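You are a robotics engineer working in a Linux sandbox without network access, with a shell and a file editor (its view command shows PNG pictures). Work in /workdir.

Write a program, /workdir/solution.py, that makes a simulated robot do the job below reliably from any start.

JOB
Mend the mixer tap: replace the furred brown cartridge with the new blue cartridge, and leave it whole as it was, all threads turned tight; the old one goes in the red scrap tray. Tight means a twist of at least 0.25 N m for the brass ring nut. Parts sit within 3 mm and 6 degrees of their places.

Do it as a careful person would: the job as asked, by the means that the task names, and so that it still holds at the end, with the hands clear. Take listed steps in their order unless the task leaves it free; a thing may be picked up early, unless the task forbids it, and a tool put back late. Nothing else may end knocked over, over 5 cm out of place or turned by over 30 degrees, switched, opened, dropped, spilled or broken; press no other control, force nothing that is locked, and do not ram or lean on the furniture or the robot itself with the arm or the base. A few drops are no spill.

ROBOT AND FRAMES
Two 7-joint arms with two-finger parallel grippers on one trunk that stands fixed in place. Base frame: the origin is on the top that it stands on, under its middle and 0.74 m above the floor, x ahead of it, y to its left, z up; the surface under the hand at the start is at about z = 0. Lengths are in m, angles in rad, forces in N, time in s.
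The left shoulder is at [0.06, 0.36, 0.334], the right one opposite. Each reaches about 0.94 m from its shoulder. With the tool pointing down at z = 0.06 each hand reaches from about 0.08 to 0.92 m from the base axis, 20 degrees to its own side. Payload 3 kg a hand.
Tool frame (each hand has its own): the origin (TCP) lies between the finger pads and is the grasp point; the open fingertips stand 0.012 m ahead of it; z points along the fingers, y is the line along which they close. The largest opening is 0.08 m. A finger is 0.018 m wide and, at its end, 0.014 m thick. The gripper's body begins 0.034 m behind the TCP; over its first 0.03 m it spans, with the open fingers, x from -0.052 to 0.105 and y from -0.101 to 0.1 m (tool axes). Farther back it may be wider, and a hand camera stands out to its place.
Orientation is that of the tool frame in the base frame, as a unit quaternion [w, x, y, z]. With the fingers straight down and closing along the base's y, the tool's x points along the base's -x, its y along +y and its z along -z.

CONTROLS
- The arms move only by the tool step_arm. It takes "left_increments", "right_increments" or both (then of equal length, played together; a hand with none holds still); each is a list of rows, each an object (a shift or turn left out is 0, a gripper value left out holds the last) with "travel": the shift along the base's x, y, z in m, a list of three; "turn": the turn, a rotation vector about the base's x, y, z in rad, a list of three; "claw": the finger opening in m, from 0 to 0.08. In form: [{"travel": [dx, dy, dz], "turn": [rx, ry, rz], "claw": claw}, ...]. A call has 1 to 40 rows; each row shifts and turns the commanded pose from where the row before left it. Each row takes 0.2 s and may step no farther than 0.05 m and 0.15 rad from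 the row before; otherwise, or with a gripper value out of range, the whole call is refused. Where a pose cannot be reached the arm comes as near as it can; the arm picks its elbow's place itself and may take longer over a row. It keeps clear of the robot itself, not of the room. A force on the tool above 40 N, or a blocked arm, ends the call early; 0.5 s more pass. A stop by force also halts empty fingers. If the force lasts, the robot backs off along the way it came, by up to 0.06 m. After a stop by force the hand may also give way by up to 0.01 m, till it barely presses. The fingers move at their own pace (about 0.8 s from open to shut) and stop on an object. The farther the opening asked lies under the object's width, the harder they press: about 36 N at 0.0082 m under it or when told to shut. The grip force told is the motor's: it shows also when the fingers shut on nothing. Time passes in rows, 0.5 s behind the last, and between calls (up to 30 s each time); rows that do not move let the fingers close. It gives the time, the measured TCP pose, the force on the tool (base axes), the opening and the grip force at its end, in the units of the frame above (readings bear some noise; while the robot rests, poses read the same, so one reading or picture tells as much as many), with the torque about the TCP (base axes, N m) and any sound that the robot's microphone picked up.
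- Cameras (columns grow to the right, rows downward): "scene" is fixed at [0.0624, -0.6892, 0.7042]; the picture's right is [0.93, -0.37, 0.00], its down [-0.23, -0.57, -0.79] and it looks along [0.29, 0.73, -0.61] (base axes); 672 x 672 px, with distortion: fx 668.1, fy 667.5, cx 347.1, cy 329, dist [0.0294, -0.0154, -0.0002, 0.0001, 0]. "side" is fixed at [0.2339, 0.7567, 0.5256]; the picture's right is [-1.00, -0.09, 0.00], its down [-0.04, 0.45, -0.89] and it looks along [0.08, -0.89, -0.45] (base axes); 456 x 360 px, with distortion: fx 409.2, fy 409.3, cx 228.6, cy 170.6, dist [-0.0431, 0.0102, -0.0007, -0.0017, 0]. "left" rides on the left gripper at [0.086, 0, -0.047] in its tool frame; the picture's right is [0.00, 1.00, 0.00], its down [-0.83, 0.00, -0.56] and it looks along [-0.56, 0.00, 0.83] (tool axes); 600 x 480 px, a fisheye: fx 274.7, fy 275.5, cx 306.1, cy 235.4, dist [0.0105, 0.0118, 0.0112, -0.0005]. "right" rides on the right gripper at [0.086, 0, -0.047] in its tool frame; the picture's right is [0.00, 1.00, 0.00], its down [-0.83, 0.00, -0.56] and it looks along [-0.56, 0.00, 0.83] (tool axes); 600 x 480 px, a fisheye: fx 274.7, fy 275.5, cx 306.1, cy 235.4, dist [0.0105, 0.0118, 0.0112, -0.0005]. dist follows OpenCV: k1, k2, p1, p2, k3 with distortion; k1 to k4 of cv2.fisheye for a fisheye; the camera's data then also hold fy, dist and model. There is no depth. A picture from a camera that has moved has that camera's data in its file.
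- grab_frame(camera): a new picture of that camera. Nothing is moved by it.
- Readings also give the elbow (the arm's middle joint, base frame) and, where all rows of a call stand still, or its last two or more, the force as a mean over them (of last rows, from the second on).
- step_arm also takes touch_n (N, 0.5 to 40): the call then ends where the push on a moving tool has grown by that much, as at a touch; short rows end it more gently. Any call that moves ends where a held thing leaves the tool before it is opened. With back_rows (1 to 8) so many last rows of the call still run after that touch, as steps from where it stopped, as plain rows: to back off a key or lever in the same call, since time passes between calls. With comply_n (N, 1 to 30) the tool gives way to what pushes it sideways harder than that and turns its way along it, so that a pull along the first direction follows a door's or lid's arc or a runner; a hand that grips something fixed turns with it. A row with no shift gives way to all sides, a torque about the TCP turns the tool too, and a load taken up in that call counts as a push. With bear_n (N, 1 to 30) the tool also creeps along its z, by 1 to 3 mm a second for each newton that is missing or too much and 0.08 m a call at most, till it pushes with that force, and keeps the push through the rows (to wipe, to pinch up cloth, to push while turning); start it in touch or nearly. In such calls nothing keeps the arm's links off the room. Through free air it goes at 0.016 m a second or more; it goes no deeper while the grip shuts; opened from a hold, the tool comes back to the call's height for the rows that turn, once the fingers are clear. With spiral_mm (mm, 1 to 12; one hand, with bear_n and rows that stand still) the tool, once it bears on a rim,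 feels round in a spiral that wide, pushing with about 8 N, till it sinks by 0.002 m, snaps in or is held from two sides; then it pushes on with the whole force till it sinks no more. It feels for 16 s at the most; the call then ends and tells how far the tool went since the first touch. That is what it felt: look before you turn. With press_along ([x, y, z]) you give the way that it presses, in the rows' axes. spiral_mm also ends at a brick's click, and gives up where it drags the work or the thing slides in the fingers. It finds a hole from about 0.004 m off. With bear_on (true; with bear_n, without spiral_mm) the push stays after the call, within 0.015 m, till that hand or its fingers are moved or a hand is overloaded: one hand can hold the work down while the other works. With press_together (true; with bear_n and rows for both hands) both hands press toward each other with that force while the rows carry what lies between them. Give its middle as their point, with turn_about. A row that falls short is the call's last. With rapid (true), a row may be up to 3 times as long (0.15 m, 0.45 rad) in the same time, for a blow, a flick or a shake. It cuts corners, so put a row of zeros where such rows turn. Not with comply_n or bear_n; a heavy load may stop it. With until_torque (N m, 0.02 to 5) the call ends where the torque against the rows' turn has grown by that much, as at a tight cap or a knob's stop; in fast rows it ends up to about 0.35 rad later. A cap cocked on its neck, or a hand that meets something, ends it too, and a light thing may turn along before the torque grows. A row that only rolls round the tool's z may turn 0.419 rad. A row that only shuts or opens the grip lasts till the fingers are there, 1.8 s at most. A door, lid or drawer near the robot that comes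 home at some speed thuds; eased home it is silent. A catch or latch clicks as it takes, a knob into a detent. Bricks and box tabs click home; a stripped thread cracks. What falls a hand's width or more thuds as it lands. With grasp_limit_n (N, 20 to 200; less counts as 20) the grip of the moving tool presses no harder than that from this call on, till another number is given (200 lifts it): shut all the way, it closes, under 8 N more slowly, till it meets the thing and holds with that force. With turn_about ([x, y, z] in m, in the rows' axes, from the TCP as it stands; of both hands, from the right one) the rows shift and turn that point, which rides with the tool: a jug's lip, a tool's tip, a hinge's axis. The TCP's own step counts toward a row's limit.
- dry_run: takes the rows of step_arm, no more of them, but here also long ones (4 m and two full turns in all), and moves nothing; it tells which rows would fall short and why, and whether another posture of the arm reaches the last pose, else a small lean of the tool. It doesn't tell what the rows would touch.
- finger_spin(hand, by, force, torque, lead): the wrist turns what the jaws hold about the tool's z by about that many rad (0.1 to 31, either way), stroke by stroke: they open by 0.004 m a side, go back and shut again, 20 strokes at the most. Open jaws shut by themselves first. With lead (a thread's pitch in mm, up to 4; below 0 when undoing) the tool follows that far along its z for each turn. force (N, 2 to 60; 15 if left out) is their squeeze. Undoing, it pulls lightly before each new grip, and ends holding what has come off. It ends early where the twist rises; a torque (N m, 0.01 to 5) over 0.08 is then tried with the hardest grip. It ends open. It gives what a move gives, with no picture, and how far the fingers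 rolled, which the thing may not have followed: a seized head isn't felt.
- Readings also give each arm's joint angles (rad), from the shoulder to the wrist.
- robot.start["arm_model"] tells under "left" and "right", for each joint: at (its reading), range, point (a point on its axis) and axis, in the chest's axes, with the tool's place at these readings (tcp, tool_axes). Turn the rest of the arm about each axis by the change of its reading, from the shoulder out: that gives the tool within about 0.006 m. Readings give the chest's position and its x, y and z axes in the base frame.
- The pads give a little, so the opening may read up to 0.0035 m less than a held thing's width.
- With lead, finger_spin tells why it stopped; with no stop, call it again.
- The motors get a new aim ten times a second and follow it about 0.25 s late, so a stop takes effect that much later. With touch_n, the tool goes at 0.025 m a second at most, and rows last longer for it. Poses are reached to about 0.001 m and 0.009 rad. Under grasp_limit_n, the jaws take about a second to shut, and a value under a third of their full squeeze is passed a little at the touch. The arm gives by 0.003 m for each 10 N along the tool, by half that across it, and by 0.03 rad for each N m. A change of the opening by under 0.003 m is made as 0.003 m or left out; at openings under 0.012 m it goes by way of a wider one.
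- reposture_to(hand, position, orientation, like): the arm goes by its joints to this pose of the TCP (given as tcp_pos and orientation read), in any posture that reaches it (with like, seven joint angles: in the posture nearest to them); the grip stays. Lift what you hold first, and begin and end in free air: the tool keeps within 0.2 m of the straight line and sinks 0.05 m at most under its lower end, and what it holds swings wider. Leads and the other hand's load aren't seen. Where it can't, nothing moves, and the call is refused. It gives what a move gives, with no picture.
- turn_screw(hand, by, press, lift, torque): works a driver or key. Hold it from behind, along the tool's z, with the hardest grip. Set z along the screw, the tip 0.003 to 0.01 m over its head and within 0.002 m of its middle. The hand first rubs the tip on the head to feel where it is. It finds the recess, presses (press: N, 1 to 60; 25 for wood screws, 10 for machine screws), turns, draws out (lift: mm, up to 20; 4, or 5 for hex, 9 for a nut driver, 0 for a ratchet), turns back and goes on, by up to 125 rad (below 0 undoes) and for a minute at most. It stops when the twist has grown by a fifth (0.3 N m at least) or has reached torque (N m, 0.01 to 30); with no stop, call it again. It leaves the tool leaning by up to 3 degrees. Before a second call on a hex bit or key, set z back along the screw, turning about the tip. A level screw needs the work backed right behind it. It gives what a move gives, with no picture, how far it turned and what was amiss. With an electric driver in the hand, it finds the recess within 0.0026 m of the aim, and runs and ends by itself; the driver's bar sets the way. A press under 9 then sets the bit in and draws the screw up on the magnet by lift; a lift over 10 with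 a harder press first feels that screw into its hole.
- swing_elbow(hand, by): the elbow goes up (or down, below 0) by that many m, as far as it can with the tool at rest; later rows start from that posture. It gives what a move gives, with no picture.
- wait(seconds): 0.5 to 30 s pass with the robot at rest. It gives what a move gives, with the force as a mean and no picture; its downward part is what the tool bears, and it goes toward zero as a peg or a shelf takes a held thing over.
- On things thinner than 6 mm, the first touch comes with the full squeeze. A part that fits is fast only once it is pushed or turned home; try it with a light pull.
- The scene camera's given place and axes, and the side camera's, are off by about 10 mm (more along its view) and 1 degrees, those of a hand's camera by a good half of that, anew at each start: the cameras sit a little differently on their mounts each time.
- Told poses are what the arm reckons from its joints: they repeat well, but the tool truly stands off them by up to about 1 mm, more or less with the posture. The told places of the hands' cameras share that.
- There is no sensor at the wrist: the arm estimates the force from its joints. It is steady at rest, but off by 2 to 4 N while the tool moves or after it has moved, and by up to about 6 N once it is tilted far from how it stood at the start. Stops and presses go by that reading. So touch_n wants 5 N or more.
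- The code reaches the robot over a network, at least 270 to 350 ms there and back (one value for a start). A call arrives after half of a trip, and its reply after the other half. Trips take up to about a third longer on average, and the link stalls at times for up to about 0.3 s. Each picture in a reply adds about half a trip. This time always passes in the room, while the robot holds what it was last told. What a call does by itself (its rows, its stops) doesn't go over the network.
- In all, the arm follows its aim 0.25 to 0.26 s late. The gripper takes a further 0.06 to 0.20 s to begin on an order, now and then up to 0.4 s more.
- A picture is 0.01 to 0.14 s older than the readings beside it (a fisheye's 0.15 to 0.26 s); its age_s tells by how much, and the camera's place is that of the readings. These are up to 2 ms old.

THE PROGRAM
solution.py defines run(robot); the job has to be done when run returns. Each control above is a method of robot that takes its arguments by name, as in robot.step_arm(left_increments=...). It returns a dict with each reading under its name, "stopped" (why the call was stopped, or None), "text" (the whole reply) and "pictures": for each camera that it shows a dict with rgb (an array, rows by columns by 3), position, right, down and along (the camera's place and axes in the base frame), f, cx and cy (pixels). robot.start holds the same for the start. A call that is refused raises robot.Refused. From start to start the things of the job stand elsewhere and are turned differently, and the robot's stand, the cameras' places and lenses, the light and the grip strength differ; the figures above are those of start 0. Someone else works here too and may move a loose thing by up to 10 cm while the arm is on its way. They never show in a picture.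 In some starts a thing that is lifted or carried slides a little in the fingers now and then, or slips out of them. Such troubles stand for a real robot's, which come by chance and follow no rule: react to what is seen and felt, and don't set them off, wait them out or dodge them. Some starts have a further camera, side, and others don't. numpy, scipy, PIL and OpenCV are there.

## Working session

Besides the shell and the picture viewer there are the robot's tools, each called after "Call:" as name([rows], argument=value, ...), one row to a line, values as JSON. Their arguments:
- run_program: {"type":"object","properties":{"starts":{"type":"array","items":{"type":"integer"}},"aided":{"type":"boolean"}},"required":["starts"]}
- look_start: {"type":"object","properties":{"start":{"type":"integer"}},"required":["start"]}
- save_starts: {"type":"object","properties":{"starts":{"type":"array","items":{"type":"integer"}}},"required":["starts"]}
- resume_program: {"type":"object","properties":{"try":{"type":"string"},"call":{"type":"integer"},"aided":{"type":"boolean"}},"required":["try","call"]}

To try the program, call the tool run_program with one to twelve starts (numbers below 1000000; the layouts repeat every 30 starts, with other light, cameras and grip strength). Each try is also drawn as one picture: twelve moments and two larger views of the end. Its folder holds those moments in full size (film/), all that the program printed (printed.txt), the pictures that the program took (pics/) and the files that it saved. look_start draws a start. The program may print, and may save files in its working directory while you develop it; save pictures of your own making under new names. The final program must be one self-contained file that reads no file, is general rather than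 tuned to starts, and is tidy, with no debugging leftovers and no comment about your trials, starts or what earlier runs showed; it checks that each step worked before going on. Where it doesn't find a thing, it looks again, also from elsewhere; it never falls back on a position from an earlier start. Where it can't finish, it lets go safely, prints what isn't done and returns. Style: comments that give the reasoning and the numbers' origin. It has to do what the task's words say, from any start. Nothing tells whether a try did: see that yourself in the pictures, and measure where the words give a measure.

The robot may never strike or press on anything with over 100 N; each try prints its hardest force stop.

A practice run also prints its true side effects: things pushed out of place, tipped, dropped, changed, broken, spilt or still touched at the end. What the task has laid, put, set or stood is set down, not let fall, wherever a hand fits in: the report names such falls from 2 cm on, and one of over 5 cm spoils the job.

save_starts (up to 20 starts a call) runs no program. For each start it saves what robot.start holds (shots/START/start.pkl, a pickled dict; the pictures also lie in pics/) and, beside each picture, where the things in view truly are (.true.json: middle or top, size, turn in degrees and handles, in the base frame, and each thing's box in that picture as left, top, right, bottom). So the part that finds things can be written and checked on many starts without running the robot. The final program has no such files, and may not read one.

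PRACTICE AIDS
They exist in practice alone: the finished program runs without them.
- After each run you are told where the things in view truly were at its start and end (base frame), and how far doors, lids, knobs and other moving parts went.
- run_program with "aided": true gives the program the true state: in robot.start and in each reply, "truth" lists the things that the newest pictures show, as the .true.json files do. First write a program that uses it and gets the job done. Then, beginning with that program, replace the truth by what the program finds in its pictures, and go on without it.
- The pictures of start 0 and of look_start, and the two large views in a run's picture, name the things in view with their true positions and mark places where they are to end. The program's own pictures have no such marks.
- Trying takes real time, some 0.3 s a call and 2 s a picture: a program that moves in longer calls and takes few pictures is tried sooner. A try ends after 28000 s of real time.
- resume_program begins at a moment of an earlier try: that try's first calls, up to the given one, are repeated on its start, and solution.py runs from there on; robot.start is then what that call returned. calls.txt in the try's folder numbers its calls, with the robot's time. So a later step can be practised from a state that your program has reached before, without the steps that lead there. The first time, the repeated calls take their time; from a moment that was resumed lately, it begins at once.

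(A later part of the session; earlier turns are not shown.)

Call:
run_program(starts=[0,1,2,4,5,6,7,9], aided=true)

```text
start 0: the program ran to its end; ended at 537 s after 233 calls; force stops 0; side effects: spare tap is still touched; picture: runs/023_start0/film.png
truly, at the start (base frame, m): spare mixer tap middle [0.251, -0.028, 0.069], turned -116.0 degrees; blue cartridge middle [0.246, 0.225, 0.039], turned -90.0 degrees; chrome dome middle [0.275, 0.021, 0.143], turned -116.0 degrees; chrome lever middle [0.258, -0.013, 0.18], turned -116.0 degrees; tap scrap top [0.246, -0.278, 0.004], turned -70.0 degrees; mixer tap leaflet middle [0.512, 0.168, 0.133], turned -84.0 degrees
truly, at the end (base frame, m): spare mixer tap middle [0.251, -0.028, 0.069], turned -116.0 degrees; blue cartridge middle [0.246, 0.225, 0.039], turned -90.0 degrees; chrome dome middle [0.275, 0.021, 0.143], turned -116.0 degrees; chrome lever middle [0.287, -0.078, 0.041], turned -112.0 degrees; tap scrap top [0.246, -0.278, 0.004], turned -70.0 degrees; red scrap tray middle [0.246, -0.278, 0.013], turned -70.0 degrees; white spares tray middle [0.248, 0.225, 0.007], turned -90.0 degrees; mixer tap leaflet middle [0.512, 0.168, 0.133], turned -84.0 degrees; folded teal t-shirt middle [0.083, 0.771, 0.03], turned -89.0 degrees; folded teal t-shirt middle [0.089, 0.776, 0.01], turned -91.0 degrees
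DROP lever [ 0.3  -0.04  0.25] -> ([0.287, -0.078, 0.041], 11)
lever: injected
lever: the fingers met something at the lever
lever: the fingers met something at the lever
lever: the fingers met something at the lever
lever: the fingers met something at the lever
lever: the fingers met something at the lever
GAVE UP the lever could not be brought to its place ['run', 'mend', 'bring2', 'bring'] [ 0.302  -0.0438  0.0789]

start 1: the program ran to its end; ended at 2927 s after 1158 calls; force stops 0; side effects: tap old is still touched; picture: runs/023_start1/film.png
truly, at the start (base frame, m): spare mixer tap middle [0.379, -0.044, 0.069], turned -81.0 degrees; blue cartridge middle [0.346, 0.225, 0.039], turned -90.0 degrees; chrome dome middle [0.37, 0.01, 0.143], turned -81.0 degrees; chrome lever middle [0.376, -0.027, 0.18], turned -81.0 degrees; tap scrap top [0.389, -0.286, 0.004], turned -84.0 degrees; mixer tap leaflet middle [0.622, 0.225, 0.133], turned -88.0 degrees; red scrap tray middle [0.389, -0.286, 0.013], turned -84.0 degrees
truly, at the end (base frame, m): spare mixer tap middle [0.379, -0.044, 0.069], turned -81.0 degrees; blue cartridge middle [0.35, 0.228, 0.039], turned -90.0 degrees; brass ring nut middle [0.37, 0.01, 0.142], turned -81.0 degrees; chrome dome middle [0.37, 0.01, 0.143], turned -81.0 degrees; chrome lever middle [0.237, 0.159, 0.013], turned 90.0 degrees; furred brown cartridge middle [0.368, 0.01, 0.147], turned -81.0 degrees; tap scrap top [0.389, -0.286, 0.004], turned -84.0 degrees; white spares tray middle [0.351, 0.229, 0.007], turned -90.0 degrees; mixer tap leaflet middle [0.622, 0.225, 0.133], turned -88.0 degrees; red scrap tray middle [0.389, -0.286, 0.013], turned -84.0 degrees; folded teal t-shirt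 middle [0.183, 0.771, 0.03], turned -89.0 degrees; folded teal t-shirt middle [0.189, 0.776, 0.01], turned -91.0 degrees
DROP lever [0.25 0.12 0.22] -> ([0.193, 0.046, 0.013], 90)
lever: injected
lever: the lever does not stand up
lever: the lever does not stand up
lever: the lever does not stand up
lever: a pose was out of reach
lever: the fingers shut to 9 mm, not to 32 mm
GAVE UP the lever could not be brought to its place ['run', 'mend', 'bring2', 'bring'] [0.3707 0.01   0.1847]

start 2: the program ran to its end; ended at 787 s after 434 calls; force stops 0; side effects: tap scrap was pushed out of place; tap scrap is still touched; picture: runs/023_start2/film.png
truly, at the start (base frame, m): spare mixer tap middle [0.3, 0.083, 0.069], turned -123.0 degrees; blue cartridge middle [0.346, 0.325, 0.039], turned -90.0 degrees; chrome dome middle [0.33, 0.129, 0.143], turned -123.0 degrees; chrome lever middle [0.309, 0.097, 0.18], turned -123.0 degrees; tap scrap top [0.373, -0.157, 0.004], turned -74.0 degrees; mixer tap leaflet middle [0.578, 0.217, 0.133], turned -86.0 degrees; white spares tray middle [0.348, 0.325, 0.007], turned -90.0 degrees
truly, at the end (base frame, m): spare mixer tap middle [0.3, 0.083, 0.069], turned -123.0 degrees; blue cartridge middle [0.329, 0.13, 0.147], turned -122.0 degrees; brass ring nut middle [0.42, -0.3, 0.014], turned 0.0 degrees; chrome dome middle [0.521, -0.23, 0.023], turned -120.0 degrees; chrome lever middle [0.49, -0.09, 0.008], turned 135.0 degrees; furred brown cartridge middle [0.408, -0.389, 0.039], turned 14.0 degrees; tap scrap top [0.408, -0.39, 0.004], turned -90.0 degrees; red scrap tray middle [0.408, -0.39, 0.013], turned -90.0 degrees; folded teal t-shirt middle [0.183, 0.871, 0.03], turned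 -89.0 degrees; folded teal t-shirt middle [0.189, 0.876, 0.01], turned -91.0 degrees
DROP ring nut [ 0.37 -0.06  0.25] -> ([0.37, -0.061, 0.014], 0)
ring nut: injected
DROP new cartridge [0.33 0.13 0.24] -> ([0.328, 0.131, 0.147], 0)
new cartridge: injected
ring nut: the fingers met something at the ring nut
ring nut: the fingers met something at the ring nut
ring nut: the fingers met something at the ring nut
ring nut: the fingers met something at the ring nut
ring nut: the fingers met something at the ring nut
ring nut: the fingers met something at the ring nut
GAVE UP the ring nut could not be brought to its place ['run', 'mend', 'bring2', 'bring'] [ 0.4205 -0.2991  0.037 ]

start 4: the program ran to its end; ended at 385 s after 207 calls; force stops 0; side effects: none; picture: runs/023_start4/film.png
truly, at the start (base frame, m): spare mixer tap middle [0.38, 0.012, 0.069], turned -79.0 degrees; blue cartridge middle [0.346, 0.225, 0.039], turned -90.0 degrees; chrome dome middle [0.37, 0.066, 0.143], turned -79.0 degrees; chrome lever middle [0.377, 0.028, 0.18], turned -79.0 degrees; tap scrap top [0.362, -0.266, 0.004], turned -96.0 degrees; mixer tap leaflet middle [0.613, 0.21, 0.133], turned -85.0 degrees; white spares tray middle [0.348, 0.225, 0.007], turned -90.0 degrees; red scrap tray middle [0.362, -0.266, 0.013], turned -96.0 degrees
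truly, at the end (base frame, m): spare mixer tap middle [0.38, 0.012, 0.069], turned -79.0 degrees; blue cartridge middle [0.346, 0.225, 0.039], turned -90.0 degrees; brass ring nut middle [0.37, 0.066, 0.142], turned -79.0 degrees; chrome dome middle [0.503, -0.398, 0.023], turned 114.0 degrees; chrome lever middle [0.52, -0.13, 0.008], turned 179.0 degrees; furred brown cartridge middle [0.368, 0.065, 0.147], turned -79.0 degrees; tap scrap top [0.362, -0.266, 0.004], turned -96.0 degrees; red scrap tray middle [0.362, -0.266, 0.013], turned -96.0 degrees; folded teal t-shirt middle [0.183, 0.771, 0.03], turned -89.0 degrees; folded teal t-shirt middle [0.189, 0.776, 0.01], turned -91.0 degrees
DROP dome [ 0.51 -0.24  0.14] -> ([0.511, -0.252, 0.13], 0)
dome: injected
dome: the hand met something on its way
dome: the hand met something on its way
dome: the hand met something on its way
dome: the hand met something on its way
dome: the hand met something on its way
GAVE UP the dome could not be brought to its place ['run', 'mend', 'bring2', 'bring'] [ 0.5358 -0.3932  0.2504]

start 5: the program ran to its end; ended at 2047 s after 758 calls; force stops 0; side effects: tap old is still touched; picture: runs/023_start5/film.png
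truly, at the start (base frame, m): spare mixer tap middle [0.279, 0.046, 0.069], turned -107.0 degrees; blue cartridge middle [0.246, 0.275, 0.039], turned -90.0 degrees; chrome dome middle [0.295, 0.098, 0.143], turned -107.0 degrees; chrome lever middle [0.284, 0.062, 0.18], turned -107.0 degrees; tap scrap top [0.317, -0.225, 0.004], turned -116.0 degrees; mixer tap leaflet middle [0.517, 0.247, 0.133], turned -93.0 degrees; red scrap tray middle [0.317, -0.225, 0.013], turned -116.0 degrees
truly, at the end (base frame, m): spare mixer tap middle [0.279, 0.046, 0.069], turned -107.0 degrees; blue cartridge middle [0.246, 0.275, 0.039], turned -90.0 degrees; brass ring nut middle [0.295, 0.098, 0.142], turned -107.0 degrees; chrome dome middle [0.295, 0.098, 0.143], turned -107.0 degrees; chrome lever middle [0.399, -0.053, 0.013], turned 89.0 degrees; furred brown cartridge middle [0.294, 0.098, 0.147], turned -107.0 degrees; tap scrap top [0.317, -0.225, 0.004], turned -116.0 degrees; white spares tray middle [0.248, 0.275, 0.007], turned -90.0 degrees; mixer tap leaflet middle [0.52, 0.248, 0.133], turned -92.0 degrees; red scrap tray middle [0.317, -0.225, 0.013], turned -116.0 degrees; folded teal t-shirt middle [0.083, 0.821, 0.03], turned -89.0 degrees; folded teal t-shirt middle [0.089, 0.826, 0.01], turned -91.0 degrees; wooden linen tray middle [0.408, 0.865, 0.015], turned -90.0 degrees
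DROP lever [ 0.41 -0.09  0.08] -> ([0.343, -0.116, 0.013], 90)
lever: injected
lever: the hand met something on its way
lever: the lever does not stand up
lever: a pose was out of reach
lever: the fingers shut to 9 mm, not to 32 mm
lever: the fingers shut to 9 mm, not to 32 mm
GAVE UP the lever could not be brought to its place ['run', 'mend', 'bring2', 'bring'] [0.2942 0.0998 0.1848]

start 6: the program ran to its end; ended at 730 s after 433 calls; force stops 0; side effects: none; picture: runs/023_start6/film.png
truly, at the start (base frame, m): spare mixer tap middle [0.271, -0.087, 0.069], turned -104.0 degrees; blue cartridge middle [0.246, 0.125, 0.039], turned -90.0 degrees; chrome dome middle [0.284, -0.034, 0.143], turned -104.0 degrees; chrome lever middle [0.275, -0.071, 0.18], turned -104.0 degrees; tap scrap top [0.317, -0.309, 0.004], turned -93.0 degrees; mixer tap leaflet middle [0.517, 0.1, 0.133], turned -87.0 degrees; red scrap tray middle [0.317, -0.309, 0.013], turned -93.0 degrees
truly, at the end (base frame, m): spare mixer tap middle [0.271, -0.087, 0.069], turned -104.0 degrees; blue cartridge middle [0.283, -0.034, 0.147], turned -104.0 degrees; chrome dome middle [0.284, -0.034, 0.143], turned -82.0 degrees; chrome lever middle [0.275, -0.071, 0.18], turned -104.0 degrees; furred brown cartridge middle [0.319, -0.309, 0.039], turned 32.0 degrees; tap scrap top [0.317, -0.309, 0.004], turned -93.0 degrees; red scrap tray middle [0.317, -0.309, 0.013], turned -93.0 degrees
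DROP ring nut [ 0.34 -0.31  0.25] -> ([0.34, -0.307, 0.018], 0)
ring nut: injected
DROP new cartridge [ 0.28 -0.03  0.25] -> ([0.282, -0.034, 0.147], 0)
new cartridge: injected
finished 51

start 7: the program ran to its end; ended at 879 s after 502 calls; force stops 0; side effects: tap old was dropped, not set down; picture: runs/023_start7/film.png
truly, at the start (base frame, m): spare mixer tap middle [0.302, -0.021, 0.069], turned -80.0 degrees; blue cartridge middle [0.346, 0.225, 0.039], turned -90.0 degrees; chrome dome middle [0.293, 0.033, 0.143], turned -80.0 degrees; chrome lever middle [0.3, -0.005, 0.18], turned -80.0 degrees; tap scrap top [0.331, -0.267, 0.004], turned -90.0 degrees; mixer tap leaflet middle [0.609, 0.216, 0.133], turned -86.0 degrees; white spares tray middle [0.348, 0.225, 0.007], turned -90.0 degrees
truly, at the end (base frame, m): spare mixer tap middle [0.302, -0.021, 0.069], turned -80.0 degrees; blue cartridge middle [0.292, 0.032, 0.147], turned -80.0 degrees; brass ring nut middle [0.293, 0.033, 0.142], turned -50.0 degrees; chrome dome middle [0.502, -0.229, 0.028], turned 90.0 degrees; chrome lever middle [0.453, -0.133, 0.008], turned -160.0 degrees; furred brown cartridge middle [0.334, -0.27, 0.039], turned -60.0 degrees; tap scrap top [0.331, -0.267, 0.004], turned -90.0 degrees; red scrap tray middle [0.331, -0.267, 0.013], turned -90.0 degrees; folded teal t-shirt middle [0.183, 0.771, 0.03], turned -89.0 degrees; folded teal t-shirt middle [0.189, 0.776, 0.01], turned -91.0 degrees
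DROP old cartridge [ 0.33 -0.27  0.18] -> ([0.329, -0.271, 0.039], 0)
old cartridge: injected
DROP dome [ 0.48 -0.24  0.25] -> ([0.497, -0.198, 0.028], 90)
dome: injected
dome: the hand met something on its way
dome: the hand met something on its way
dome: the hand met something on its way
dome: the hand met something on its way
dome: the hand met something on its way
GAVE UP the dome could not be brought to its place ['run', 'mend', 'bring2', 'bring'] [ 0.5266 -0.2243  0.2507]

start 9: the program ran to its end; ended at 689 s after 428 calls; force stops 0; side effects: tap old was dropped, not set down; picture: runs/023_start9/film.png
truly, at the start (base frame, m): spare mixer tap middle [0.32, -0.027, 0.069], turned -93.0 degrees; blue cartridge middle [0.346, 0.225, 0.039], turned -90.0 degrees; chrome dome middle [0.323, 0.027, 0.143], turned -93.0 degrees; chrome lever middle [0.321, -0.01, 0.18], turned -93.0 degrees; tap scrap top [0.332, -0.267, 0.004], turned -70.0 degrees; mixer tap leaflet middle [0.594, 0.229, 0.133], turned -93.0 degrees
truly, at the end (base frame, m): spare mixer tap middle [0.32, -0.027, 0.069], turned -93.0 degrees; blue cartridge middle [0.323, 0.028, 0.147], turned -93.0 degrees; chrome dome middle [0.323, 0.028, 0.143], turned -80.0 degrees; chrome lever middle [0.321, -0.01, 0.18], turned -94.0 degrees; furred brown cartridge middle [0.333, -0.267, 0.039], turned -89.0 degrees; tap scrap top [0.332, -0.267, 0.004], turned -70.0 degrees; red scrap tray middle [0.332, -0.267, 0.013], turned -70.0 degrees; folded teal t-shirt middle [0.183, 0.771, 0.03], turned -89.0 degrees; folded teal t-shirt middle [0.189, 0.776, 0.01], turned -91.0 degrees
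DROP old cartridge [ 0.33 -0.27  0.18] -> ([0.331, -0.268, 0.039], 0)
old cartridge: injected
ring nut: the part slipped out of the fingers
finished 59
```

```bash
cd /workdir/runs; grep -B2 -m2 'TROUBLE the hand met' 023_start4/log.txt | cut -c1-400; grep -B2 -m1 'TROUBLE the hand met' 023_start7/log.txt | cut -c1-400;  grep -B2 -m1 'TROUBLE the hand met' 023_start5/log.txt | cut -c1-400; echo; grep -A60 'DROP ring' 023_start2/log.txt | grep -v '^@' | cut -c1-190 | sed -n '14,45p'; grep '^# tap' 023_start2/log.txt
```

```text
[185.9] r p=[ 0.5508 -0.3737  0.2498] yaw=-25.0 lean=[-0.2 -0.3] F=[-0.8 -1.7 -0.3] Tz=0.07 w=0.0800 g=0 j7=-2.71 
[192.1] r p=[ 0.5348 -0.3935  0.251 ] yaw=-153.7 lean=[-0.1 41.1] F=[2.9 0.3 0.9] Tz=-0.08 w=0.0800 g=0 j7=-0.61 the right wrist leant on something, up to 20 N | stops so far: 1 | stopped in row 23 (right hand): the arm was blocked (hand on something outside); the commanded pose is now the measured one
# TROUBLE the hand met something on its way
--
[235.4] r p=[ 0.5493 -0.3737  0.2502] yaw=-25.1 lean=[-0.1 -0.1] F=[-1.6 -0.8  0.8] Tz=-0.11 w=0.0800 g=0 j7=-2.58 stops so far: 1
[241.6] r p=[ 0.5349 -0.3944  0.2508] yaw=-152.8 lean=[-0.1 40.8] F=[1.5 0.9 1.4] Tz=-0.07 w=0.0800 g=0 j7=-0.94 the right wrist leant on something, up to 39 N | hardest press of base, trunk or arm so far: 38 N | stops so far: 2 | stopped in row 23 (right hand): the arm was blocked (hand on something outside); the commanded pose is
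# TROUBLE the hand met something on its way
[685.8] r p=[ 0.5371 -0.1899  0.2502] yaw=-3.6 lean=[ 0.1 -0.1] F=[ 0.  -0.7 -1. ] Tz=-0.33 w=0.0778 g=0 j7=-2.73 
[691.9] r p=[ 0.5415 -0.2249  0.251 ] yaw=-154.5 lean=[-0.4 42.6] F=[ 0.2 -1.9 -0.8] Tz=-0.39 w=0.0778 g=0 j7=-0.36 the right wrist leant on something, up to 48 N | stops so far: 1 | stopped in row 27 (right hand): the arm was blocked (hand on something outside); the commanded pose is now the measured one
# TROUBLE the hand met something on its way
[363.2] r p=[ 0.4089 -0.0904  0.0146] yaw=178.6 lean=[ 0.4 45.7] F=[ 0.2  1.4 -0.4] Tz=0.02 w=0.0537 g=0 j7=0.89 
[364.6] r p=[ 0.428  -0.0926  0.0352] yaw=178.6 lean=[ 0.4 45.7] F=[0.2 0.3 0. ] Tz=-0.06 w=0.0537 g=0 j7=0.88 the right wrist leant on something, up to 25 N | stops so far: 1 | stopped in row 2 (right hand): the arm was blocked (hand on something outside); the commanded pose is now the measured one
# TROUBLE the hand met something on its way

[293.6] r p=[ 0.3954 -0.089   0.2499] yaw=-45.9 lean=[0.2 0.1] F=[-0.2 -1.2 -1.4] Tz=-0.08 w=0.0797 g=0 j7=-1.96 
[297.1] r p=[ 0.3411 -0.0483  0.1248] yaw=24.2 lean=[-0.3 -0.1] F=[-0.7 -1.3  1.7] Tz=0.07 w=0.0797 g=0 j7=-2.63 
# candidates ring nut [(np.float64(0.51), array([ 0.37 , -0.061,  0.013])), (np.float64(0.13), array([ 0.363, -0.054,  0.023])), (np.float64(0.32), array([ 0.37 , -0.061,  0.013]))]
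# examine ring nut 4 0.51 at [ 0.37  -0.061  0.013] tilt 0 ERR [ 0.2 -0.5 -0.5]  truetilt 0
# grasp 0.02 skew 0
[302.0] r p=[ 0.3409 -0.048   0.2497] yaw=24.2 lean=[ 0.  -0.1] F=[-0.9  0.7 -1. ] Tz=-0.04 w=0.0797 g=0 j7=-3.00 
[309.1] r p=[ 0.3695 -0.0613  0.0722] yaw=179.9 lean=[-0.1  0. ] F=[ 0.  -0.8  2.2] Tz=-0.01 w=0.0716 g=0 j7=-0.08 
# see ring nut 0.51 at [ 0.371 -0.06   0.013] tilt 0 ERR [ 0.6  0.6 -0.5]  truetilt 0
[310.7] r p=[ 0.3707 -0.0605  0.0567] yaw=-180.0 lean=[-0.1 -0.1] F=[ 0.1 -0.2  2.3] Tz=-0.06 w=0.0716 g=0 j7=-0.10 
[311.8] r p=[ 0.3706 -0.0605  0.057 ] yaw=180.0 lean=[ 0.  -0.1] F=[0.1 0.1 2.3] Tz=-0.06 w=0.0716 g=0 j7=-0.10 
[314.5] r p=[ 0.3709 -0.0595  0.0228] yaw=-180.0 lean=[-0.1 -0.1] F=[-1.8 -0.1  2.5] Tz=0.06 w=0.0716 g=0 j7=-0.15 
[320.8] r p=[ 0.3709 -0.0593  0.023 ] yaw=-179.8 lean=[ 0.  -0.1] F=[-1.1 -0.8  4.9] Tz=0.03 w=0.0526 g=35 j7=-0.16 
# placing 0.02 lean 0
[324.1] r p=[ 0.3702 -0.0598  0.2499] yaw=-179.9 lean=[0.1 0.1] F=[-0.1 -0.4 -2.8] Tz=0.03 w=0.0526 g=35 j7=0.11 
[328.7] r p=[ 0.4197 -0.3001  0.0581] yaw=-179.9 lean=[0.2 0. ] F=[ 0.4 -0.9 -0.5] Tz=-0.14 w=0.0524 g=36 j7=-0.57 
# held ring nut 0.47 at [ 0.42  -0.298  0.049] tilt 0 ERR [0.6 0.8 0. ]  truetilt 0
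[330.5] r p=[ 0.4204 -0.3016  0.0478] yaw=-180.0 lean=[-0.1 -0. ] F=[-0.3  0.1  0.1] Tz=0.05 w=0.0524 g=35 j7=-0.63 
[333.3] r p=[ 0.4204 -0.3012  0.023 ] yaw=-180.0 lean=[-0.2 -0.1] F=[-0.6 -1.   1.8] Tz=-0.07 w=0.0524 g=35 j7=-0.75 stopped in row 9 (right hand): the force on the tool changed by as much a
[334.6] r p=[ 0.4203 -0.3011  0.023 ] yaw=-179.9 lean=[-0.2 -0. ] F=[-0.5 -0.5  0.3] Tz=-0.13 w=0.0524 g=35 j7=-0.75 stopped in row 2 (right hand): the force on the tool changed by as much a
[336.1] r p=[ 0.4198 -0.3018  0.0229] yaw=-179.9 lean=[-0.2 -0. ] F=[-0.1 -0.5  0.3] Tz=-0.19 w=0.0724 g=0 j7=-0.76 
[337.4] r p=[ 0.4198 -0.3018  0.0725] yaw=-180.0 lean=[-0.2  0. ] F=[ 0.7 -0.1 -0.3] Tz=-0.10 w=0.0724 g=0 j7=-0.49 
# see ring nut 0.48 at [ 0.419 -0.3    0.014] tilt 0 ERR [-0.6  0.4  0. ]  truetilt 0
[340.4] r p=[ 0.4189 -0.3014  0.2499] yaw=-180.0 lean=[-0.5 -0.1] F=[-0.5 -0.9  0.3] Tz=-0.05 w=0.0724 g=0 j7=-0.36 
[348.3] r p=[0.3212 0.1142 0.2004] yaw=57.6 lean=[ 18.5 -11.9] F=[-0.8 -0.5  1.3] Tz=0.02 w=0.0563 g=0 j7=-2.69 
[350.1] r p=[0.3227 0.1182 0.1863] yaw=57.5 lean=[ 18.6 -11.9] F=[-1.2 -0.4  0.1] Tz=0.02 w=0.0563 g=0 j7=-2.58 
[352.8] r p=[0.3295 0.1289 0.1536] yaw=57.5 lean=[ 18.6 -11.9] F=[ 0.  -1.3  1.3] Tz=0.05 w=0.0563 g=0 j7=-2.40 
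[354.6] r p=[0.3297 0.1287 0.1538] yaw=57.5 lean=[ 18.6 -11.9] F=[ 0.  -1.3  1.2] Tz=0.05 w=0.0338 g=35 j7=-2.40 
[357.1] r p=[0.3298 0.1287 0.1848] yaw=57.5 lean=[ 18.6 -11.9] F=[-1.  -0.9 -1.3] Tz=-0.11 w=0.0338 g=34 j7=-2.56 
[359.0] r p=[0.33   0.1287 0.2496] yaw=57.5 lean=[ 18.7 -11.7] F=[-0.6  0.2 -2.2] Tz=-0.11 w=0.0338 g=35 j7=-2.96 
[366.6] r p=[ 0.3727 -0.1579  0.3191] yaw=-179.8 lean=[-0.2  0.1] F=[-0.5  0.3  0.4] Tz=-0.08 w=0.0338 g=35 j7=-0.06 
# placing 0.1 lean 1
[368.9] r p=[ 0.3727 -0.1579  0.3189] yaw=179.8 lean=[-0.2  0.1] F=[-1.2 -0.5 -0.4] Tz=-0.16 w=0.0338 g=35 j7=-0.05 
# tap [0.329 0.129] -122.5502136746073 0.3192472028811975 [  0.9225  -2.8626   3.1307  -3.3913   0.7069 -19.9876]
```

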